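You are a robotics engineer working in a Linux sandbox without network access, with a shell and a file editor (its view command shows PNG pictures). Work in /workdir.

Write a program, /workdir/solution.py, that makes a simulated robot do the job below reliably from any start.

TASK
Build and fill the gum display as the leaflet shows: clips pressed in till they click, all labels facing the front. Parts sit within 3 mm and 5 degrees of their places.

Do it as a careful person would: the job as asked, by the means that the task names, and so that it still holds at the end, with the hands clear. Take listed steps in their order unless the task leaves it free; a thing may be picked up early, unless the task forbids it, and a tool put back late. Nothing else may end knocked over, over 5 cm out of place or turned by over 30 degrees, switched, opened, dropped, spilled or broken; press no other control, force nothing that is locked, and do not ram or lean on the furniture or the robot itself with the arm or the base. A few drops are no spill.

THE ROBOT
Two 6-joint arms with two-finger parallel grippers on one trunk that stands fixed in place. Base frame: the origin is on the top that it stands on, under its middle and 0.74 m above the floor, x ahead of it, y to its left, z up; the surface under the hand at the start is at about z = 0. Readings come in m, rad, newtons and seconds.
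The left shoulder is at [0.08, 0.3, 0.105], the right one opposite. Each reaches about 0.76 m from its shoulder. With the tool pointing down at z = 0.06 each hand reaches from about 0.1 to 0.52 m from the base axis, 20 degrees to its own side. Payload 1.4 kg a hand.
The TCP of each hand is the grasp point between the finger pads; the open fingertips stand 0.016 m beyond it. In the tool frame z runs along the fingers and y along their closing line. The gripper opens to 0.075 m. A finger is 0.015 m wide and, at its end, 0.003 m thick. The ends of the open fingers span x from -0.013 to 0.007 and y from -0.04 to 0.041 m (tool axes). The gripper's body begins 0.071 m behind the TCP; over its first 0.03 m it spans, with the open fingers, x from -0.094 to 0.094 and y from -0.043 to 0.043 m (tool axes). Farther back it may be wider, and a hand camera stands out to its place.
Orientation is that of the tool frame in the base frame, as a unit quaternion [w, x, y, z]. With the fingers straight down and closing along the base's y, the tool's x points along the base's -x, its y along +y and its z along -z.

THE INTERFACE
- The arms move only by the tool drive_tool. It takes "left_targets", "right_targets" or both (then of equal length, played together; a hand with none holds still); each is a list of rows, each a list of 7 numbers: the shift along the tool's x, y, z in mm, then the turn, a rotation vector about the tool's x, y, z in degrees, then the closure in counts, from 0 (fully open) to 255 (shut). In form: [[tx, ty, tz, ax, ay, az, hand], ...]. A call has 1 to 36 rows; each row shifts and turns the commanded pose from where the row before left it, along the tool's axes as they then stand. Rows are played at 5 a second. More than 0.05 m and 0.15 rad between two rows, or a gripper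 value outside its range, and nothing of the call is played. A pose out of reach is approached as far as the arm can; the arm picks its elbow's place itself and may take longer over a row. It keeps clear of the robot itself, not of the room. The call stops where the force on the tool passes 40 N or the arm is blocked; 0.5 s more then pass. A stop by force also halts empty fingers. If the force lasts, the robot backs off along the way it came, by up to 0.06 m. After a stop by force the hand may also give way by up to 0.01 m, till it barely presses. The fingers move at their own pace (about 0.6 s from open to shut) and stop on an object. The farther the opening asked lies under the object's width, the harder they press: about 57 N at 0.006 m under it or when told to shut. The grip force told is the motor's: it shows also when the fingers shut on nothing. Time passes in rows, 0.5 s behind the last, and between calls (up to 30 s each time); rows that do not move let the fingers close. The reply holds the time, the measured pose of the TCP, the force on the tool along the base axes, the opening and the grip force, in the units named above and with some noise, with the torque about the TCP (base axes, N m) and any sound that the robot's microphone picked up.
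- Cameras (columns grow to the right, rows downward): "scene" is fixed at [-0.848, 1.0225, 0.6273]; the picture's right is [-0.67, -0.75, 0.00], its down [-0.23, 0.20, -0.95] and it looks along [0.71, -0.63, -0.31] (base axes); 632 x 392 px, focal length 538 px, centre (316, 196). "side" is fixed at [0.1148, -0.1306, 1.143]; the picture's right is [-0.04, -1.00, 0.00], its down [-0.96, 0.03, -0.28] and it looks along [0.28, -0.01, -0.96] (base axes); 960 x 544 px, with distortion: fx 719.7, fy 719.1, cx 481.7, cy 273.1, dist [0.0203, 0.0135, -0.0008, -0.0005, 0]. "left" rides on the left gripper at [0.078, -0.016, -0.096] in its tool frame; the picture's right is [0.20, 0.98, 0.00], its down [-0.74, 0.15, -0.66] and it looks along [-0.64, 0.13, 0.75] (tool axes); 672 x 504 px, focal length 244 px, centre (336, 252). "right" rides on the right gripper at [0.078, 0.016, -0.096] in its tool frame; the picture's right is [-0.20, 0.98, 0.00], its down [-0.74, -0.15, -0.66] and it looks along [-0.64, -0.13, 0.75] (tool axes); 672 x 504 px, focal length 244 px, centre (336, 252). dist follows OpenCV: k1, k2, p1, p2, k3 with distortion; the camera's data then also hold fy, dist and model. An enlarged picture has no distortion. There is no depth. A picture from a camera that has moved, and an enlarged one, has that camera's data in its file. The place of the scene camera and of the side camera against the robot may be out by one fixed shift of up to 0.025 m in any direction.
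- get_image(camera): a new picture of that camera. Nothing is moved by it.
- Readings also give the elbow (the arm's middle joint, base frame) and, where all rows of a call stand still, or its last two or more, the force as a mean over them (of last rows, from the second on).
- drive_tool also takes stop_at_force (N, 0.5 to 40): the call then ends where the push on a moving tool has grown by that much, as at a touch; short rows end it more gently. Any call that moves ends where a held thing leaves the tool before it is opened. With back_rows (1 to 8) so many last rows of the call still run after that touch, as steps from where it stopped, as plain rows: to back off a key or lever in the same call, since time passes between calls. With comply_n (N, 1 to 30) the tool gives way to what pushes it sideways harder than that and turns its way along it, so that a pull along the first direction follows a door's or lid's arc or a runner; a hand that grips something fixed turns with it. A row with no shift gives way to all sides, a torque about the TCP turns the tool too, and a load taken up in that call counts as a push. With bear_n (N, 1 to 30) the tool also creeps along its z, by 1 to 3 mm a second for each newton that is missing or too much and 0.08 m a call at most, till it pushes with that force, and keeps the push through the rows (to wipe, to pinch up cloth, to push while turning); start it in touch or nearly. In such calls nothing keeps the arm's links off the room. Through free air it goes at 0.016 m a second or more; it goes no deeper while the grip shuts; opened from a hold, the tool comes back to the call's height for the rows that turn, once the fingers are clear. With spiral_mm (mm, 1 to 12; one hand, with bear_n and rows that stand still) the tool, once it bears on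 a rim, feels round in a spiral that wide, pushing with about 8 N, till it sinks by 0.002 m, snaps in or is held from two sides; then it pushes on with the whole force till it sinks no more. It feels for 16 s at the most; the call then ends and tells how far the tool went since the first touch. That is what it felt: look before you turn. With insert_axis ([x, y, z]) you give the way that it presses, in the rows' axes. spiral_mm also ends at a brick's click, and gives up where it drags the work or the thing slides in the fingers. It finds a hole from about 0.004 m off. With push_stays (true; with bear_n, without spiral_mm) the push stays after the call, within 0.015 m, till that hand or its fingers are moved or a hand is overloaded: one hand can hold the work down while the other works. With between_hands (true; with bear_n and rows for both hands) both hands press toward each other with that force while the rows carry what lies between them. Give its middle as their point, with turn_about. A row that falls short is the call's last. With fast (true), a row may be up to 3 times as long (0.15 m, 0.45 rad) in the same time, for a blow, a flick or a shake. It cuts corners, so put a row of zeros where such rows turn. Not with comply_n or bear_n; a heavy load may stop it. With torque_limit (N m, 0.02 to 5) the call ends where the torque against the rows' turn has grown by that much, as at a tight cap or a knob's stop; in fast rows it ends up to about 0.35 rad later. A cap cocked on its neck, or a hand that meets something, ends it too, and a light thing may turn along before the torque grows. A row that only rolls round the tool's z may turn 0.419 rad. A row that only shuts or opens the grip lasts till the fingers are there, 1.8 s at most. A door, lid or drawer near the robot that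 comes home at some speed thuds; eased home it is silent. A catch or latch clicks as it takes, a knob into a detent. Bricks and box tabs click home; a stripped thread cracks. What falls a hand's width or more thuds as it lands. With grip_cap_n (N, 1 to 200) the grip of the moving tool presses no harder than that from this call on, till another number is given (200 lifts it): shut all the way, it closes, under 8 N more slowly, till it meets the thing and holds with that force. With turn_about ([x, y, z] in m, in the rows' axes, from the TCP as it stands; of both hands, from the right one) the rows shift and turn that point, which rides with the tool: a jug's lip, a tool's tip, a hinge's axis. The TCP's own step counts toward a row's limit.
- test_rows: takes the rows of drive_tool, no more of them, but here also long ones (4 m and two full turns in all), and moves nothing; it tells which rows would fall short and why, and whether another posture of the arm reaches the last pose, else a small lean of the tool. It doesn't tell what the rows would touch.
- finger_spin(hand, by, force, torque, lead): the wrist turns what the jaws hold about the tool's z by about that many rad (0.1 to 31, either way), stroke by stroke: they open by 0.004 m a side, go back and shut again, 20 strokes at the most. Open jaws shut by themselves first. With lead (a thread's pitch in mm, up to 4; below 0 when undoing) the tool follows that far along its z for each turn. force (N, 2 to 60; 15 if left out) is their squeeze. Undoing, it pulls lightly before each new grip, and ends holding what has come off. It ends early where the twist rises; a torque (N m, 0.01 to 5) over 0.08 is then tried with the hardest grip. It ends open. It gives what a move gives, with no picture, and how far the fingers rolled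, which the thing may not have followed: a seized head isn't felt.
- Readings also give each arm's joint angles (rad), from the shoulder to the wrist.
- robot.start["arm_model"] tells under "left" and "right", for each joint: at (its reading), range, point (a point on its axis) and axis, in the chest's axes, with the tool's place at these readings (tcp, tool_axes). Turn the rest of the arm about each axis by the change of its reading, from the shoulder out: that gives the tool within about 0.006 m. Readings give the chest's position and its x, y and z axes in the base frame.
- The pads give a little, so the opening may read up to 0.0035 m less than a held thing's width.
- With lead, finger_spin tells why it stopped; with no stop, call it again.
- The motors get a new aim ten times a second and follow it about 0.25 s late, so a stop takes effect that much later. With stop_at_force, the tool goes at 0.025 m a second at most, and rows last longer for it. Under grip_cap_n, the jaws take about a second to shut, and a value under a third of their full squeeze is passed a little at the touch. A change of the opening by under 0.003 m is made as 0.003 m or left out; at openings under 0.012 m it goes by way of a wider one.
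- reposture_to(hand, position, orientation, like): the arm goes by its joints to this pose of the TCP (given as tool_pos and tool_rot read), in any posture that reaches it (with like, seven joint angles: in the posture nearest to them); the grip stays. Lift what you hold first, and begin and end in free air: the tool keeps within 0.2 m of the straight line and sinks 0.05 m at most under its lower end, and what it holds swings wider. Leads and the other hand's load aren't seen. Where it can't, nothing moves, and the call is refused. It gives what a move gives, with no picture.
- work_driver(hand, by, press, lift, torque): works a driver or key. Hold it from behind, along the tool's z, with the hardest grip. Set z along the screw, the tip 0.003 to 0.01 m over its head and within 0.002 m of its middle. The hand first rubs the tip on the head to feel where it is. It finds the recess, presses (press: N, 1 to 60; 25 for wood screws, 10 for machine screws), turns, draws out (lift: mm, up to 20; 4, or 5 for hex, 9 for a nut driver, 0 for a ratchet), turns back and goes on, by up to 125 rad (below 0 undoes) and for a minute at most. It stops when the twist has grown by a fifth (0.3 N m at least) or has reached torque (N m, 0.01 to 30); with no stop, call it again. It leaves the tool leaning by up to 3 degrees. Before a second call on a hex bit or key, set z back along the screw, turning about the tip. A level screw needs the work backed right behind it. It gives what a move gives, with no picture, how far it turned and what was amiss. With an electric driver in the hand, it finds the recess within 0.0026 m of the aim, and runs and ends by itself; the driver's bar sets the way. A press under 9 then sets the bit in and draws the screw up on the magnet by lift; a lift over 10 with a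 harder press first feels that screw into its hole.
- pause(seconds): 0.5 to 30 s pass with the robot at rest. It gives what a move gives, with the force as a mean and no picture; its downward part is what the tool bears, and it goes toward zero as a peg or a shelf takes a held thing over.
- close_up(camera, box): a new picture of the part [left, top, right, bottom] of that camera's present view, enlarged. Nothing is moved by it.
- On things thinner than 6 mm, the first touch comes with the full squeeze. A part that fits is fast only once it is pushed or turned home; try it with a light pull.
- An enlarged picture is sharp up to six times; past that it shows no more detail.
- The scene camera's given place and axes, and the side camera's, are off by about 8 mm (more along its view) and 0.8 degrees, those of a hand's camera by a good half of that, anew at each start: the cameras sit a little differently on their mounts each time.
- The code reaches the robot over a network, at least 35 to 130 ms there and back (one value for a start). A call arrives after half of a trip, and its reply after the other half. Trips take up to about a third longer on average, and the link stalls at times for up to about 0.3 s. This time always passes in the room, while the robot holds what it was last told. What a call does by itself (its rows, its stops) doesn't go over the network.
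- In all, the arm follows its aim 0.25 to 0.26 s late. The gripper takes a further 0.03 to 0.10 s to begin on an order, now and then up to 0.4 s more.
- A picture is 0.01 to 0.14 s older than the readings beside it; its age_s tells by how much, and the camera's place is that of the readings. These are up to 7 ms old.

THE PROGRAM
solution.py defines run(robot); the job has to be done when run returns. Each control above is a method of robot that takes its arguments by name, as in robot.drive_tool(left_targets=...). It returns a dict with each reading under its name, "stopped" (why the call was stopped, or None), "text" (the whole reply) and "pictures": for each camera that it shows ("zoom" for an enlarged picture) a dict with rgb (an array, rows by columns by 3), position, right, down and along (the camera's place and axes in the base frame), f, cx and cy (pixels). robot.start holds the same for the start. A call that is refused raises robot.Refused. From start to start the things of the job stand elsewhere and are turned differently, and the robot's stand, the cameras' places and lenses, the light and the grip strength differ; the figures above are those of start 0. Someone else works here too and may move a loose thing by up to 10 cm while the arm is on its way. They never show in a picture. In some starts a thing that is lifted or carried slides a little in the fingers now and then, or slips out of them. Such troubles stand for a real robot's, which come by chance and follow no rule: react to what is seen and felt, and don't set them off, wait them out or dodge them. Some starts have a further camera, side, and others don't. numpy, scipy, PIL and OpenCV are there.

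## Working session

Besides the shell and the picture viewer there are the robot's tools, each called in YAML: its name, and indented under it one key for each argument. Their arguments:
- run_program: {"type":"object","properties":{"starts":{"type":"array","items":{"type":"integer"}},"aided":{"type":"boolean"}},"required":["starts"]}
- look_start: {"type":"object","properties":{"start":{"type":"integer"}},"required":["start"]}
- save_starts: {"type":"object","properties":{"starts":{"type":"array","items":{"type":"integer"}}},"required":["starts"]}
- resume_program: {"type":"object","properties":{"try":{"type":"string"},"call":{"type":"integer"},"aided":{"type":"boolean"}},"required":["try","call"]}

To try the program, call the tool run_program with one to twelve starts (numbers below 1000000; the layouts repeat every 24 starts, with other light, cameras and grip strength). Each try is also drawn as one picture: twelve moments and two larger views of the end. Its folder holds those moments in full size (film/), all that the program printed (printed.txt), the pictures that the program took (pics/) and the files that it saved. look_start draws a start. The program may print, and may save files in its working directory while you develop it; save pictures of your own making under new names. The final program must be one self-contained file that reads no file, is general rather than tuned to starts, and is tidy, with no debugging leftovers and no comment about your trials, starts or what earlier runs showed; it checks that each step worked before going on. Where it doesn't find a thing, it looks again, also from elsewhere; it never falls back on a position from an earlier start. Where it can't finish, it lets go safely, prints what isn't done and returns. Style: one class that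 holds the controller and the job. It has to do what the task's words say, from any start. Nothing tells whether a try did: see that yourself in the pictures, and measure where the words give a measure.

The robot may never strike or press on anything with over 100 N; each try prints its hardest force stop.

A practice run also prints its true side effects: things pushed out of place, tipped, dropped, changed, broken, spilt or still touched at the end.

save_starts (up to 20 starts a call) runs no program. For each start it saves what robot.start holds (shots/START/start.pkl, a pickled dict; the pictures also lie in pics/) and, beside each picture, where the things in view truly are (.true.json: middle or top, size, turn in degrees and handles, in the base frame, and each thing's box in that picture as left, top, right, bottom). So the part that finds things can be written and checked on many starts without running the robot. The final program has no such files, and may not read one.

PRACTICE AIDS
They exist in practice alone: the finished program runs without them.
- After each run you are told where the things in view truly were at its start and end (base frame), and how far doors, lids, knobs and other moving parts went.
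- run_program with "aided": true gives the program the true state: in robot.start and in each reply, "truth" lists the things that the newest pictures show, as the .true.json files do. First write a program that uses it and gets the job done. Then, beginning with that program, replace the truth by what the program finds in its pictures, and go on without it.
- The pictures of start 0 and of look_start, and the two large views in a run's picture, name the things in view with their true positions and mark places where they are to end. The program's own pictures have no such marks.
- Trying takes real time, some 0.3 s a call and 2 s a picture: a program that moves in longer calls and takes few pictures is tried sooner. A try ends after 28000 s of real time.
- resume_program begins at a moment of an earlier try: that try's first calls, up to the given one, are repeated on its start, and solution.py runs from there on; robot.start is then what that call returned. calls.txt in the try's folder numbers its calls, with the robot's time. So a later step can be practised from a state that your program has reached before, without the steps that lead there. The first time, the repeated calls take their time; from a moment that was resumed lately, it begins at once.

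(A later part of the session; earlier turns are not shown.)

```bash
cd /workdir && ls -la . src
```

```text
.:
total 1144
drwxr-xr-x  8 agent agent    4096 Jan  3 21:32 .
drwxr-xr-x 22 root  root     4096 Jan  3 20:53 ..
-rw-r--r--  1 agent agent     728 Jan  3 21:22 ba.py
-rw-r--r--  1 agent agent 1068779 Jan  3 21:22 basefit.pkl
-rw-r--r--  1 agent agent    4234 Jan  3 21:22 basefit.py
-rw-r--r--  1 agent agent     285 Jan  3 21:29 data.py
-rw-r--r--  1 agent agent     273 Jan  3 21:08 dump.py
-rw-r--r--  1 agent agent    1590 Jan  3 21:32 dv.py
-rw-r--r--  1 agent agent    1195 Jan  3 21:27 grect.py
-rw-r--r--  1 agent agent     879 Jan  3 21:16 kin0.py
-rw-r--r--  1 agent agent    1768 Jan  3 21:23 kinfit.py
-rw-r--r--  1 agent agent     774 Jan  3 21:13 mont.py
drwxr-xr-x  2 agent agent    4096 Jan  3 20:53 pics
-rw-r--r--  1 agent agent     914 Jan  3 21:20 rect.py
drwxr-xr-x 17 agent agent    4096 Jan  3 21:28 runs
drwxr-xr-x 42 agent agent    4096 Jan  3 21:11 shots
-rw-r--r--  1 agent agent    6075 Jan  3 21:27 solution.py
drwxr-xr-x  2 agent agent    4096 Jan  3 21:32 src
drwxr-xr-x  3 agent agent    4096 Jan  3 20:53 start0
-rw-r--r--  1 agent agent     552 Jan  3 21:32 t_mount.py
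-rw-r--r--  1 agent agent     396 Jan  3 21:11 tab.py
-rw-r--r--  1 agent agent     705 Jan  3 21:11 tr.py
drwxr-xr-x  2 agent agent    4096 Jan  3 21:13 v

src:
total 64
drwxr-xr-x 2 agent agent  4096 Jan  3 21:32 .
drwxr-xr-x 8 agent agent  4096 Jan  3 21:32 ..
-rw-r--r-- 1 agent agent  6054 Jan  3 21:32 a_geo.py
-rw-r--r-- 1 agent agent  7916 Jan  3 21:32 b_shapes.py
-rw-r--r-- 1 agent agent 12339 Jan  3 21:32 c_vision.py
-rw-r--r-- 1 agent agent  1617 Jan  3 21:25 dev.py
-rw-r--r-- 1 agent agent  2015 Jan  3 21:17 e1.py
-rw-r--r-- 1 agent agent  1001 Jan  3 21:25 e2.py
-rw-r--r-- 1 agent agent  1066 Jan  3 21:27 e3.py
-rw-r--r-- 1 agent agent  2127 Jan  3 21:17 kin.py
-rw-r--r-- 1 agent agent  1265 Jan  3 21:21 vis0.py
```

```bash
cd /workdir && cat src/a_geo.py src/b_shapes.py
```

```text
"""Builds and fills the gum display with two arms, guided by the hand cameras."""

from itertools import product
from types import SimpleNamespace as Record

import cv2
import numpy as np
from scipy.spatial import ConvexHull
from scipy.spatial.distance import cdist
from scipy.spatial.transform import Rotation

MM = 1e-3
DEG = np.pi / 180
X, Y, Z = np.eye(3)


# ---------------------------------------------------------------- poses

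def rot(vector):
    """Rotation matrices of rotation vectors, for any leading shape."""
    vector = np.asarray(vector, float)
    return Rotation.from_rotvec(vector.reshape(-1, 3)).as_matrix().reshape(vector.shape + (3,))


def rotvec(R):
    return Rotation.from_matrix(R.reshape(-1, 3, 3)).as_rotvec().reshape(R.shape[:-1])


def pose(R=np.eye(3), p=(0, 0, 0)):
    R, p = np.asarray(R), np.asarray(p)
    T = np.zeros(np.broadcast_shapes(R.shape[:-2], p.shape[:-1]) + (4, 4))
    T[..., :3, :3], T[..., :3, 3], T[..., 3, 3] = R, p, 1
    return T


def shift(p):
    return pose(p=p)


def turn(axis, angle, p=(0, 0, 0)):
    """Poses at p that are turned about the coordinate axis with this number."""
    angle = np.asarray(angle, float)
    i, j = (axis + 1) % 3, (axis + 2) % 3
    R = np.zeros(angle.shape + (3, 3))
    R[..., axis, axis] = 1
    R[..., i, i] = R[..., j, j] = np.cos(angle)
    R[..., j, i] = np.sin(angle)
    R[..., i, j] = -R[..., j, i]
    return pose(R, p)


def inv(T):
    R = np.swapaxes(T[..., :3, :3], -1, -2)
    return pose(R, -(R @ T[..., :3, 3:])[..., 0])


def apply(T, points):
    """Points carried by one pose, or by each of many."""
    if T.ndim == 2:
        return np.asarray(points) @ T[:3, :3].T + T[:3, 3]
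    return points @ np.swapaxes(T[..., :3, :3], -1, -2) + T[..., None, :3, 3]


def norm(v):
    return np.linalg.norm(v, axis=-1)


def unit(v):
    return v / np.maximum(norm(v), 1e-12)[..., None]


def dot(a, b):
    return (a * b).sum(-1)


def gap(A, B, point=(0, 0, 0)):
    """Shift of a body's point and the body's turn that lead from pose B to pose A."""
    moved = ((A - B) @ np.append(point, 1))[..., :3]
    return np.concatenate([moved, rotvec(A[..., :3, :3] @ np.swapaxes(B[..., :3, :3], -1, -2))], -1)


def nudge(T, step, point=(0, 0, 0)):
    """The inverse of gap: pose T, turned about its point and shifted."""
    centre = apply(T, point)
    return pose(rot(step[..., 3:]), centre + step[..., :3]) @ shift(-centre) @ T


def spread(shifts, turns, axes=np.eye(3)):
    """Covariance of a pose from its deviations (mm, degrees) along the given axes."""
    root = np.kron(np.eye(2), axes) * np.r_[np.ones(3) * shifts * MM, np.ones(3) * turns * DEG]
    return root @ root.T


# ---------------------------------------------------------------- the arms

SIDE = {"left": 1.0, "right": -1.0}
OTHER = {"left": "right", "right": "left"}
UPPER_ARM = 0.264
FOREARM = np.array([0.245, 0, 0.06])
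WRIST_LINK = 0.074
SHOULDER_OUT = 0.02
WRIST_TO_TCP = np.array([0.044, 0, 0.1663])
JOINT_LOW = np.array([-2.5, -1.53, 0.3, -1.535, -1.535, -2.059])
JOINT_HIGH = np.array([2.5, 2.05, 3.05, 1.535, 1.535, 2.059])
FULL_OPENING = 0.075
FINGER_TIP = 0.016
POINT_DOWN = turn(1, np.pi)


def arm_root(hand):
    return np.array([0.06, 0.3 * SIDE[hand], 0.105])


def links(hand, q):
    """Frames of the upper arm, the forearm, the wrist link and the tool."""
    upper = turn(2, q[..., 0], arm_root(hand)) @ turn(1, q[..., 1], SHOULDER_OUT * X)
    fore = upper @ turn(1, q[..., 2] - np.pi / 2, UPPER_ARM * Z)
    wrist = fore @ turn(1, q[..., 3] - np.pi / 2, FOREARM)
    tool = wrist @ turn(0, -q[..., 4], -WRIST_LINK * Z) @ POINT_DOWN @ turn(2, q[..., 5])
    return upper, fore, wrist, tool @ shift(WRIST_TO_TCP)


def forward(hand, q):
    return links(hand, q)[3]


def inverse(hand, T):
    """Joint angles, elbow up, of tool poses; NaN where the arm is too short."""
    R = T[..., :3, :3]
    wrist = T[..., :3, 3] - R @ WRIST_TO_TCP - arm_root(hand)
    yaw = np.arctan2(wrist[..., 1], wrist[..., 0])
    c, s = np.cos(yaw)[..., None], np.sin(yaw)[..., None]
    ahead, across = c * R[..., 0, :] + s * R[..., 1, :], c * R[..., 1, :] - s * R[..., 0, :]
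    pitch = np.arctan2(-ahead[..., 2], -R[..., 2, 2])
    out = np.hypot(wrist[..., 0], wrist[..., 1]) - SHOULDER_OUT + WRIST_LINK * np.sin(pitch)
    up = wrist[..., 2] + WRIST_LINK * np.cos(pitch)
    fore = norm(FOREARM)
    cosine = (out ** 2 + up ** 2 - UPPER_ARM ** 2 - fore ** 2) / (2 * UPPER_ARM * fore)
    bend = np.arccos(np.where(abs(cosine) <= 1, cosine, np.nan))
    shoulder = np.arctan2(out, up) - np.arctan2(fore * np.sin(bend), UPPER_ARM + fore * cosine)
    elbow = bend + np.arctan2(FOREARM[2], FOREARM[0])
    return np.stack([yaw, shoulder, elbow, pitch + np.pi - shoulder - elbow,
                     -np.arcsin(across[..., 2].clip(-1, 1)),
                     np.arctan2(across[..., 0], across[..., 1])], -1)


def slack(q):
    """How far the joints are from their nearest limit; negative where out of reach."""
    return np.nan_to_num(np.minimum(q - JOINT_LOW, JOINT_HIGH - q).min(-1), nan=-1.0)


def jacobian(hand, q, point=(0, 0, 0)):
    return gap(forward(hand, q + 1e-5 * np.eye(6)), forward(hand, q), point).T / 1e-5


def weight_torques(q):
    """Rough torques (N m) of the arm's own weight at its joints."""
    fore, pitch = q[..., 1] + q[..., 2] - np.pi / 2, q[..., 1:4].sum(-1) - np.pi
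    torques = np.zeros(q.shape)
    torques[..., 4] = -0.5 * np.cos(pitch) * np.sin(q[..., 4])
    torques[..., 3] = 0.2 * np.cos(pitch) - (0.95 + 0.5 * np.cos(q[..., 4])) * np.sin(pitch)
    torques[..., 2] = torques[..., 3] + 4.5 * np.cos(fore) + 1.3 * np.sin(fore)
    torques[..., 1] = torques[..., 2] + 7.6 * np.sin(q[..., 1])
    return torques


def nominal_mount(hand):
    """Pose of a hand's camera in its tool frame, as the readings have it."""
    side = SIDE[hand]
    along = unit(np.array([-0.643, 0.1325 * side, 0.7544]))
    right = unit(np.cross(along, Z))
    return pose(np.c_[right, np.cross(along, right), along], [0.078, -0.016 * side, -0.096])


# ---------------------------------------------------------------- shapes (built in mm)

def block(xs, ys, zs):
    return np.array(list(product(xs, ys, zs)), float)


def slab(length, width, low, high, x=0.0, y=0.0):
    return block((x - length / 2, x + length / 2), (y - width / 2, y + width / 2), (low, high))


def foot(length, width, height, chamfer, x=0.0):
    return np.r_[slab(length, width, chamfer, height, x),
                 slab(length - 2 * chamfer, width - 2 * chamfer, 0, chamfer, x)[::2]]


def lathe(profile, sides=36):
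    angles = np.arange(sides) * 2 * np.pi / sides
    return np.array([[r * np.cos(a), r * np.sin(a), z] for r, z in profile for a in angles])


def edge_samples(a, b, normals, spans, outward, kind, step, lift=(0, 0, 0)):
    """Rows of: point, tangent, two face normals, two face spans, outward, probe point, kind."""
    a, b = np.asarray(a, float), np.asarray(b, float)
    count = max(1, round(norm(b - a) / step))
    points = a + np.outer((np.arange(count) + 0.5) / count, b - a)
    fixed = np.r_[unit(b - a), np.ravel(normals), np.ravel(spans) * MM, unit(np.asarray(outward, float))]
    return np.c_[points * MM, np.tile(fixed, (count, 1)), (points + lift) * MM, np.full(count, kind)]


PLAIN, TINTED, BORDER, FLOOR = range(4)


def solid_edges(vertices, kind, step):
    """Edge samples of a convex solid."""
    hull = ConvexHull(vertices)
    rows = []
    for i, (corners, neighbours) in enumerate(zip(hull.simplices, hull.neighbors)):
        for k, j in enumerate(neighbours):
            faces = hull.equations[[i, j]]
            a, b = vertices[np.delete(corners, k)]
            if j < i or faces[0, :3] @ faces[1, :3] > 0.9999 or norm(b - a) < 2.2:
                continue
            along, spans = unit(b - a), []
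            for face in faces:
                reach = vertices[abs(vertices @ face[:3] + face[3]) < 0.05] - a
                reach -= np.outer(reach @ along, along)
                spans.append(reach[norm(reach).argmax()])
            rows.append(edge_samples(a, b, faces[:, :3], spans, faces[:, :3].sum(0), kind, step))
    return rows


def print_edge(a, b, normal, outward, step=3):
    """Edge samples of the border of a printed patch."""
    wide = 20 * np.asarray(outward, float)
    return edge_samples(a, b, [normal, normal], [wide, wide], outward, BORDER, step, 0.5 * normal)


def hole_edges(x, y, length, width, top, depth, floor=True):
    rows = []
    for normal, along, reach, half in ((X, Y, length, width), (Y, X, width, length)):
        for wall in (normal, -normal):
            middle = np.array([x, y, top]) - wall * reach / 2
            a, b = middle - along * (half / 2 - 1), middle + along * (half / 2 - 1)
            down = -depth * Z
            rows.append(edge_samples(a, b, [Z, wall], [-20 * wall, down], -wall, BORDER, 4))
            if floor:
                rows.append(edge_samples(a + down, b + down, [Z, wall], [10 * wall, -down], wall,
                                         FLOOR, 4, 3 * wall - down))
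    return rows


def half_spaces(vertices):
    return np.unique(ConvexHull(vertices).equations.round(6), axis=0) * [1, 1, 1, MM]


def make_shape(tinted, plain=(), marks=(), step=3):
    """A union of convex solids; the tinted ones have the colour that the thing is known by."""
    solids = [*tinted, *plain]
    rows = list(marks)
    for k, solid in enumerate(solids):
        rows += solid_edges(solid, TINTED if k < len(tinted) else PLAIN, step)
    corners = np.concatenate(solids) * MM
    centre = (corners.min(0) + corners.max(0)) / 2
    return Record(edges=np.concatenate(rows), hulls=[half_spaces(s) for s in solids],
                  solids=[s * MM for s in solids], tinted=len(tinted), corners=corners, centre=centre,
                  radius=norm(corners - centre).max())


BASE_TOP = 14.0
POCKET_DEPTH = 4.5
SOCKET_TOP = 38.0
SOCKET_Y = 92.0
LANES = {"mint": -66.0, "strawberry": 0.0, "lemon": 66.0}


def base_shape(depth=POCKET_DEPTH, play=1.0, sy=SOCKET_Y, so=19.0, si=11.0, top=BASE_TOP):
    pockets = [(x, 10, 14, 120) for x in (-99, -33, 33, 99)] + [(0, -62, 212, 14)]
    pockets += [(x, y, *size) for x in LANES.values() for y, size in ((59, (30, 24)), (-90, (48, 14)))]
    marks = [row for x, y, length, width in pockets
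             for row in hole_edges(x, y, length + play, width + play, top, depth)]
    marks += [row for x in (-66, 66) for row in hole_edges(x, sy, si, si, SOCKET_TOP, 20, False)]
    sockets = [slab(so, so, top, SOCKET_TOP, x, sy) for x in (-66, 66)]
    return make_shape([slab(236, 212, 0, top), *sockets], marks=marks, step=4)


def divider_shape(h=5.0, c=1.2, t=3.0, r=9.0, l=120.0):
    arc = np.linspace(0, np.pi / 2, 5)
    blade = np.array([[s * (l / 2 - r + r * np.cos(a)), y, 40 - r + r * np.sin(a)]
                      for s in (-1, 1) for y in (-t / 2, t / 2) for a in arc])
    return make_shape([foot(120, 14, h, c), np.r_[blade, slab(l, t, h, 20)[::2]]])


def rail_shape(h=5.0, c=1.2, t=3.0, l=212.0):
    return make_shape([foot(212, 14, h, c), slab(l, t, h, 26)])


def ticket_shape(h=5.0, c=1.2, t=3.0, l=47.0, y=0.0, top=31.0):
    return make_shape([foot(48, 14, h, c), slab(l, t, h, top, 0, y)], step=2)


def pusher_shape(h=5.0, c=1.2, t=3.0, l=30.0, r=8.0, cl=16.0, cy=0.0, cz=13.0, top=58.0):
    coil = lathe([(r, -cl / 2), (r, cl / 2)], 16)[:, [2, 0, 1]] + [0, cy, cz]
    return make_shape([foot(30, 24, h, c), slab(l, t, h, top, 0, t / 2 - 12)], [coil], step=2)


def pot_shape(rl=22.5, zl=61.0, b=2.0, rb=23.0, bb=3.0, half=60.0, z0=20.0, z1=55.0, top=76.0):
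    def ray(angle):
        return np.array([np.sin(angle), -np.cos(angle), 0])

    marks = []
    for middle in (0, np.pi):
        angles = middle + np.linspace(-half, half, 13) * DEG
        for angle, side in ((angles[0], -1), (angles[-1], 1)):
            marks.append(print_edge(rb * ray(angle) + z0 * Z, rb * ray(angle) + z1 * Z, ray(angle),
                                    side * np.cross(Z, ray(angle)), 1.5))
        for a, b_ in zip(angles, angles[1:]):
            marks += [print_edge(rb * ray(a) + z * Z, rb * ray(b_) + z * Z, ray((a + b_) / 2), way)
                      for z, way in ((z0, -Z), (z1, Z))]
    lid = lathe([(rl, zl), (rl, top - b), (rl - 0.13 * b, top - 0.5 * b), (rl - 0.5 * b, top - 0.13 * b), (rl - b, top)])
    body = lathe([(rb - bb, 0), (rb - 0.5 * bb, 0.13 * bb), (rb - 0.13 * bb, 0.5 * bb), (rb, bb), (rb, zl - 4), (rl - 0.5, zl)])
    return make_shape([lid], [body], marks)


def sign_shape(t=4.0, low=120.0, ptop=122.0, p=10.0, m=1.0, c=1.5):
    left, right, top, face = m - 95, 95 - m, 170 - m, -t / 2
    marks = [print_edge([left, face, top], [right, face, top], -Y, Z)]
    marks += [print_edge([x, face, 135], [x, face, top], -Y, np.sign(x) * X) for x in (left, right)]
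    return make_shape([], [slab(190, t, low, 170)] + [foot(p, p, ptop, c, x) for x in (-66, 66)], marks)


def holder_shape(l=170.0, w=34.0, h=28.0):
    return make_shape([slab(l, w, 0, h)], step=5)


def carton_shape(l=190.0, w=130.0, h=100.0):
    return make_shape([slab(l, w, 0, h)], step=8)


FINGER_SECTIONS = ((16, 5.5, -6.5, 0, 2.2), (-9, 6.2, -30, 0, 6.2), (-30, 6.8, -50, 1.0, 15.5),
                   (-51, 7.4, -92, 2.8, 27), (-62, 7.5, -95, 3.6, 27))


def finger_solids(side, opening, sections=FINGER_SECTIONS):
    """A finger from its sections: z, the two ends in x, and the inner and outer face in y."""
    rings = [block((x0, x1), side * (opening / MM / 2 + np.array([inner, outer])), [z])
             for z, x0, x1, inner, outer in sections]
    return [np.r_[a, b] for a, b in zip(rings, rings[1:])]


def gripper_solids(opening):
    reach = max(44, opening / MM / 2 + 28)
    return [*finger_solids(1, opening), *finger_solids(-1, opening),
            block((8, -95), (-reach, reach), (-62, -71)), block((8, -95), (-44, 44), (-71, -88)),
            block((-15, -73), (-29, 29), (-88, -200))]
```

```bash
cd /workdir && cat src/c_vision.py dv.py data.py mont.py tr.py
```

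```text
# ---------------------------------------------------------------- vision

def project(view, points):
    """Pixels of points that are given in the camera's frame."""
    return points[..., :2] / np.maximum(points[..., 2:], 1e-3) * view.focal + view.centre


def rays(view, pixels):
    """Directions, in the view's outer frame, in which pixels look."""
    flat = (np.asarray(pixels, float) - view.centre) / view.focal
    return np.concatenate([flat, np.ones(flat.shape[:-1] + (1,))], -1) @ view.pose[:3, :3].T


def on_level(view, pixels, height):
    ray, eye = rays(view, pixels), view.pose[:3, 3]
    return eye + ray * (height - eye[2]) / np.minimum(ray[..., 2:], -1e-3)


def in_picture(view, pixels, border=3):
    return ((pixels > border) & (pixels < np.array(view.rgb.shape[1::-1]) - 1 - border)).all(-1)


def sample(image, pixels):
    grid = pixels.reshape(len(pixels), -1, 2).astype(np.float32)
    values = cv2.remap(image, grid, None, cv2.INTER_LINEAR, borderMode=cv2.BORDER_REPLICATE)
    return values.reshape(pixels.shape[:-1] + image.shape[2:])


def blur(image, sigma):
    if sigma > 4 and min(image.shape[:2]) > 16:
        small = cv2.resize(image, None, fx=0.5, fy=0.5, interpolation=cv2.INTER_AREA)
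        return cv2.resize(blur(small, sigma / 2), image.shape[1::-1])
    return cv2.GaussianBlur(image, (0, 0), sigma)


def paint(view, solids, T, mask=None):
    """Marks the pixels that convex solids at pose T cover."""
    if mask is None:
        mask = np.zeros(view.rgb.shape[:2], np.uint8)
    near = 0.01
    for solid in solids:
        points = apply(inv(view.pose) @ T, solid)
        front, back = points[points[:, 2] > near], points[points[:, 2] <= near]
        if len(front):
            share = (front[:, None, 2:] - near) / (front[:, None, 2:] - back[:, 2:])
            cuts = (front[:, None] + share * (back - front[:, None])).reshape(-1, 3)
            pixels = project(view, np.r_[front, cuts]).clip(-2e4, 2e4)
            cv2.fillConvexPoly(mask, cv2.convexHull(pixels.round().astype(np.int32)), 1)
    return mask


def behind(hull, eye, points, grow=-1e-4):
    """Whether a convex solid lies between the eye and each point."""
    start = hull[:, :3] @ eye + hull[:, 3] - grow
    rate = (points - eye) @ hull[:, :3].T
    cross = -start / np.where(abs(rate) < 1e-12, 1e-12, rate)
    return np.where(rate <= -1e-12, cross, 0).max(1) < np.where(rate > -1e-12, cross, 1).min(1).clip(max=1)


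def tones(view):
    """Lightness, redness and blueness of each pixel against the table's colour."""
    if view.tones is None:
        ratio = np.log((blur(view.rgb, 0.7) / view.table + 0.06) / 1.06).astype(np.float32)
        red, green, blue = cv2.split(ratio)
        view.tones = (red + green + blue) / 3, red - green, blue - green
    return view.tones


def above(value, level, width):
    return np.clip((value - level) / width + 0.5, 0, 1)


def colour_map(view, colour):
    """How much each pixel looks like the named colour, from 0 to 1."""
    light, red, blue = tones(view)
    rules = {
        "table": lambda: above(-abs(blue - red / 2), -0.09, 0.05) * above(-abs(red), -0.09, 0.05) * above(light, -0.5, 0.2),
        "white": lambda: above(blue - red / 2 + 0.2 * light.clip(-0.1, 0.3), 0.085, 0.08)
        * above(light, -0.55, 0.2) * above(-abs(red), -0.2, 0.1),
        "grey": lambda: above(blue - red / 2, 0.14, 0.08) * above(-abs(red + 0.08), -0.14, 0.08)
        * above(-light, 0.1, 0.15) * above(light, -0.85, 0.2),
        "dark": lambda: above(-light, 0.6, 1.2),
        "black": lambda: above(-light, 0.72, 0.35) * above(-abs(red + 0.05), -0.22, 0.1),
        "teal": lambda: above(-red, 0.4, 0.3) * above(blue, 0.0, 0.1),
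        "mint": lambda: above(-red, 0.35, 0.3) * above(-blue, 0.0, 0.1),
        "strawberry": lambda: above(red, 0.22, 0.2) * above(blue, 0.12, 0.1),
        "lemon": lambda: above(-blue - red, 0.33, 0.3) * above(red, -0.15, 0.1),
        "brown": lambda: above(red, 0.14, 0.1) * above(-blue, 0.06, 0.1) * above(blue + red, -0.25, 0.15),
    }
    if colour not in view.maps:
        view.maps[colour] = rules[colour]().astype(np.float32)
    return view.maps[colour]


def outline(shape, T, view, covered):
    """The edge samples of a shape at pose T that a view shows, with their pixels and normals."""
    to_camera = inv(view.pose) @ T
    eye = inv(to_camera)[:3, 3]
    edges = shape.edges
    facing = [dot(edges[:, k:k + 3], eye - edges[:, :3]) > 0 for k in (6, 9)]
    kind = edges[:, 24]
    rim = (facing[0] ^ facing[1]) & (kind != FLOOR)
    sharp = (dot(edges[:, 6:9], edges[:, 9:12]) < 0.8) | (kind == BORDER)
    seen = apply(to_camera, edges[:, :3])
    pixels = project(view, seen)
    keep = (rim | facing[0] & facing[1] & sharp) & (seen[:, 2] > 0.02) & in_picture(view, pixels)
    column, row = pixels[keep].round().astype(int).T
    keep[keep] = covered[row, column] == 0
    for hull in shape.hulls:
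        keep[keep] = ~behind(hull, eye, edges[keep, 21:24])
    edges, pixels, rim, kind, depth = edges[keep], pixels[keep], rim[keep], kind[keep], seen[keep, 2]

    def moved(vectors):
        return project(view, apply(to_camera, edges[:, :3] + vectors)) - pixels

    along = moved(1e-4 * edges[:, 3:6])
    normals = unit(along)[:, ::-1] * [1, -1]
    normals *= np.where(dot(normals, moved(1e-4 * edges[:, 18:21])) < 0, -1, 1)[:, None]
    narrow = np.any([front[keep] & (abs(dot(normals, moved(edges[:, k:k + 3]))) < 2.5)
                     for front, k in zip(facing, (12, 15))], 0)
    signed = rim & (kind == TINTED)
    beyond = eye + 3 * rays(view, pixels + 2 * normals) @ T[:3, :3]
    for hull in shape.hulls[:shape.tinted]:
        signed[signed] = ~behind(hull, eye, beyond[signed])
    keep = (rim | ~narrow) & (norm(along) * depth > 0.25e-4 * view.focal)
    return Record(points=edges[keep, :3], pixels=pixels[keep], normals=normals[keep], rim=rim[keep],
                  signed=(signed | (kind >= BORDER))[keep], view=view)


def thinned(lines, count):
    pick = np.linspace(0, len(lines.points) - 1, min(count, len(lines.points))).astype(int)
    return Record(**{k: v if k == "view" else v[pick] for k, v in vars(lines).items()})


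def line_jacobian(lines, T, centre):
    """How far each edge sample moves along its normal (pixels) as the pose is nudged."""
    view = lines.view
    points = apply(T, lines.points)
    seen = apply(inv(view.pose), points)
    slope = np.c_[lines.normals, -dot(lines.normals, seen[:, :2]) / seen[:, 2]] * view.focal / seen[:, 2:]
    slope = slope @ view.pose[:3, :3].T
    return np.c_[slope, np.cross(points - apply(T, centre), slope)]


def contrast_image(view):
    """Brightness and two stretched colour differences, in units of the table's brightness."""
    if "contrast" not in view.maps:
        mix = np.array([[0.33, 0.34, 0.33], [0.9, -0.9, 0], [-0.6, -0.6, 1.2]]) / view.table
        view.maps["contrast"] = blur(cv2.transform(view.rgb, mix), 0.7)
    return view.maps["contrast"]


def edge_field(view, colour):
    """Thin edges by their doubled direction, and the slope of a colour's map."""
    if "edges" not in view.maps:
        image = contrast_image(view)
        dx, dy = cv2.Sobel(image, -1, 1, 0) / 8, cv2.Sobel(image, -1, 0, 1) / 8
        total = np.ones((1, 3), np.float32)
        cosine, sine = cv2.transform(dx * dx - dy * dy, total), cv2.transform(2 * dx * dy, total)
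        power, angle = cv2.cartToPolar(cosine, sine)
        strength = np.sqrt(power)
        gx, gy = cv2.polarToCart(strength * 4000, angle / 2)
        ridge = cv2.Canny(gx.astype(np.int16), gy.astype(np.int16), 24, 24, L2gradient=True) > 0
        weight = ridge / (power + (0.008 + 0.014 * image[..., 0].clip(0, 1)) ** 2)
        view.maps["edges"] = [cosine * weight, sine * weight]
    tint = colour_map(view, colour)
    return cv2.merge(view.maps["edges"] + [cv2.Sobel(tint, -1, 1, 0) / 8, cv2.Sobel(tint, -1, 0, 1) / 8])


def search(shape, colour, guess, prior, sights, rng):
    """Coarse-to-fine random search for the pose whose edges agree best with the pictures."""
    root = np.linalg.cholesky(prior)
    steps = 1.3 * rng.standard_normal((900, 6))
    steps[0] = 0
    best, sigma = guess, None
    fields = [edge_field(view, colour) for view, _ in sights]
    while sigma is None or sigma > 0.9:
        seen = [(thinned(outline(shape, best, *sight), 160), field) for sight, field in zip(sights, fields)]
        seen = [(lines, field) for lines, field in seen if len(lines.points) > 5]
        if not seen:
            break
        J = np.concatenate([line_jacobian(lines, best, shape.centre) for lines, _ in seen]) @ root
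        motion = J.T @ J / len(J)
        if sigma is None:
            sigma = np.clip(np.sqrt(np.trace(motion)) / 3, 1.6, 14)
        else:
            jitter = np.linalg.cholesky(np.linalg.inv(motion / sigma ** 2 + 6 * np.eye(6)))
            noise = rng.standard_normal((16 * len(steps), 6)) @ jitter.T
            steps = np.r_[steps, np.repeat(steps, 16, 0) + noise * rng.uniform(0.3, 1.5, (len(noise), 1))]
        poses = nudge(guess, steps @ root.T, shape.centre)
        score = -0.004 * dot(steps, steps)
        for lines, field in seen:
            pixels = project(lines.view, apply(inv(lines.view.pose) @ poses, lines.points))
            low = np.maximum(pixels.min((0, 1)) - 3 * sigma, 0).astype(int)
            high = np.minimum(pixels.max((0, 1)) + 3 * sigma + 2, 1e4).astype(int)
            patch = np.tanh(blur(field[low[1]:high[1], low[0]:high[0]], sigma) * np.float32(2.5 * sigma))
            nx, ny = lines.normals.T
            wanted = np.c_[nx * nx - ny * ny, 2 * nx * ny, -1.5 * lines.normals * lines.signed[:, None]]
            agreement = np.einsum("hnc,nc->hn", sample(patch, pixels - low), wanted.astype(np.float32))
            score += (agreement * in_picture(lines.view, pixels, 0)).sum(1) / len(J)
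        order = np.argsort(-score)[:20]
        steps, best = steps[order], poses[order[0]]
        sigma /= 1.35
    return best


def nearest_edges(lines, reach):
    """Offset along each normal to the likeliest edge nearby, and how clear that edge is."""
    offsets = np.arange(-reach - 1.5, reach + 1.51, 0.5)
    across = lines.pixels[:, None] + lines.normals[:, None] * offsets[:, None]
    along = (lines.normals[:, ::-1] * [1, -1])[:, None]
    profile = sum(sample(contrast_image(lines.view), across + k * along) for k in (-1.5, 0, 1.5)) / 3
    slope = norm(profile[:, 2:] - profile[:, :-2])
    before, middle, after, offsets = slope[:, :-2], slope[:, 1:-1], slope[:, 2:], offsets[2:-2]
    floor = 0.006 + 0.012 * profile[..., 0].mean(1, keepdims=True).clip(0, 1)
    clarity = ((middle >= before) & (middle >= after)) * middle ** 2 / (middle ** 2 + floor ** 2)
    pick = np.arange(len(slope)), (clarity * middle ** 0.3 * np.exp(-(offsets / reach) ** 2)).argmax(1)
    bend = np.minimum(before[pick] - 2 * middle[pick] + after[pick], -1e-9)
    return offsets[pick[1]] + (0.25 * (before[pick] - after[pick]) / bend).clip(-0.3, 0.3), clarity[pick]


def refine(shape, start, guess, prior, sights):
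    """Robust least-squares fit of a shape's edges, held to the guess by the prior."""
    T, stiffness = start, np.linalg.inv(prior)
    for reach in (4, 3, 2.5, 2, 2):
        seen = [lines for lines in (outline(shape, T, *sight) for sight in sights) if len(lines.points) > 5]
        if not seen:
            return Record(pose=guess, quality=0.0, count=0, covariance=prior, information=0 * prior)
        J = np.concatenate([line_jacobian(lines, T, shape.centre) for lines in seen])
        offset, clarity = np.concatenate([nearest_edges(lines, reach) for lines in seen], 1)
        scale = np.maximum(reach / 2.5, 0.3 * MM * norm(J[:, :3]))
        pull, step = stiffness @ gap(guess, T, shape.centre), np.zeros(6)
        for _ in range(5):
            weight = clarity / (1 + ((offset - J @ step) / scale) ** 2) ** 2 / scale ** 2
            information = J.T @ (J * weight[:, None])
            step = np.linalg.solve(information + stiffness, J.T @ (weight * offset) + pull)
        T = nudge(T, step, shape.centre)
    quality = np.mean(clarity * np.exp(-0.5 * ((offset - J @ step) / scale) ** 2))
    return Record(pose=T, quality=quality, count=len(J), information=information,
                  covariance=np.linalg.inv(information + stiffness))


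# dev helpers
import pickle,glob,os,sys,time
for f in ('a_geo','b_shapes','c_vision'): exec(open(f'/workdir/src/{f}.py').read())
from mont import mont
from data import load
from tr import truth
np.set_printoptions(precision=2,suppress=True,linewidth=200)
U=np.r_[[1e3]*3,[180/np.pi]*3]
def campose(p):
    u,_,vt=np.linalg.svd(np.c_[p['right'],p['down'],p['along']]);return pose(u@vt,p['position'])
def mkview(p,table=None):
    h=p['cam'];C=campose(p)
    return Record(rgb=p['rgb'].astype(np.float32),focal=p['f'],centre=np.array([p['cx'],p['cy']])-.5,pose=C,hand=h,q=inverse(h,C@inv(nominal_mount(h))),opening=p['r'][h+'_opening'],table=table,tones=None,maps={},name=p['name'],thing=p.get('thing'))
def draw(view,items,covered=None,crop=None,scale=1):
    im=(view.rgb/view.table.mean()*170).clip(0,255).astype(np.uint8)[...,::-1].copy()
    if covered is None: covered=np.zeros(im.shape[:2],np.uint8)
    L=[outline(s,T,view,covered) for s,T in items];o=np.zeros(2)
    if crop:
        P=np.concatenate([l.pixels for l in L]+[np.zeros((0,2))])
        if not len(P): P=np.array([[0,0],[672,504]])
        c=(P.min(0)+P.max(0))/2;w=max(np.ptp(P,axis=0).max()*.6,30);o=c-w;scale=crop/2/w
        im=cv2.warpAffine(im,np.c_[np.eye(2)*scale,-o*scale],(crop,crop),flags=cv2.INTER_CUBIC)
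    elif scale!=1: im=cv2.warpAffine(im,np.c_[np.eye(2)*scale,o],(int(672*scale),int(504*scale)),flags=cv2.INTER_CUBIC)
    for l in L:
        for u,sg in zip(l.pixels,l.signed): cv2.circle(im,tuple(((u-o)*scale*8).round().astype(int)),7,(0,0,255) if sg else (255,80,0),-1,cv2.LINE_AA,3)
    return im
import pickle,glob,cv2,os
def load(run):
    L=pickle.load(open(run+'/log.pkl','rb'));F=sorted(f for f in glob.glob(run+'/pics/*.png') if not os.path.basename(f).startswith('000'))
    assert len(L)==len(F)
    for p,f in zip(L,F): p['rgb']=cv2.imread(f)[...,::-1].copy()
    return L
import cv2,sys,numpy as np
def mont(files,out,cols=2,scale=1.0,labels=None):
    ims=[cv2.imread(f) if isinstance(f,str) else f for f in files]
    ims=[cv2.resize(i,None,fx=scale,fy=scale,interpolation=cv2.INTER_AREA if scale<1 else cv2.INTER_CUBIC) for i in ims]
    h=max(i.shape[0] for i in ims);w=max(i.shape[1] for i in ims)
    rows=(len(ims)+cols-1)//cols
    M=np.zeros((rows*h,cols*w,3),np.uint8)
    for k,i in enumerate(ims):
        r,c=divmod(k,cols);M[r*h:r*h+i.shape[0],c*w:c*w+i.shape[1]]=i
        if labels: cv2.putText(M,str(labels[k]),(c*w+5,r*h+18),0,0.6,(0,255,255),2)
    cv2.imwrite(out,M)
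if __name__=='__main__':
    import os
    mont(sys.argv[4:],sys.argv[1],int(sys.argv[2]),float(sys.argv[3]),[os.path.basename(f)[:-4] for f in sys.argv[4:]])
import json,glob
def truth(s):
    T={}
    for f in glob.glob(f'shots/{s}/pics/*.true.json'):
        for t in json.load(open(f))['things']:
            T[(t['name'],tuple(t.get('centre',t.get('top'))))]=t
    return sorted(T.values(),key=lambda t:t['name'])
if __name__=='__main__':
    import collections
    A=collections.defaultdict(list)
    for s in range(24):
        for t in truth(s):
            A[t['name']].append((s,t))
    for n in A:
        print(n,set(tuple(t['size']) for s,t in A[n]), set(k for s,t in A[n] for k in t))
        print('  ','; '.join(f"{s}:{int(t['centre'][0]*1000)},{int(t['centre'][1]*1000)},{int(t['centre'][2]*1000)} y{int(t['yaw'])} t{t['tilt']}" for s,t in A[n]))
```

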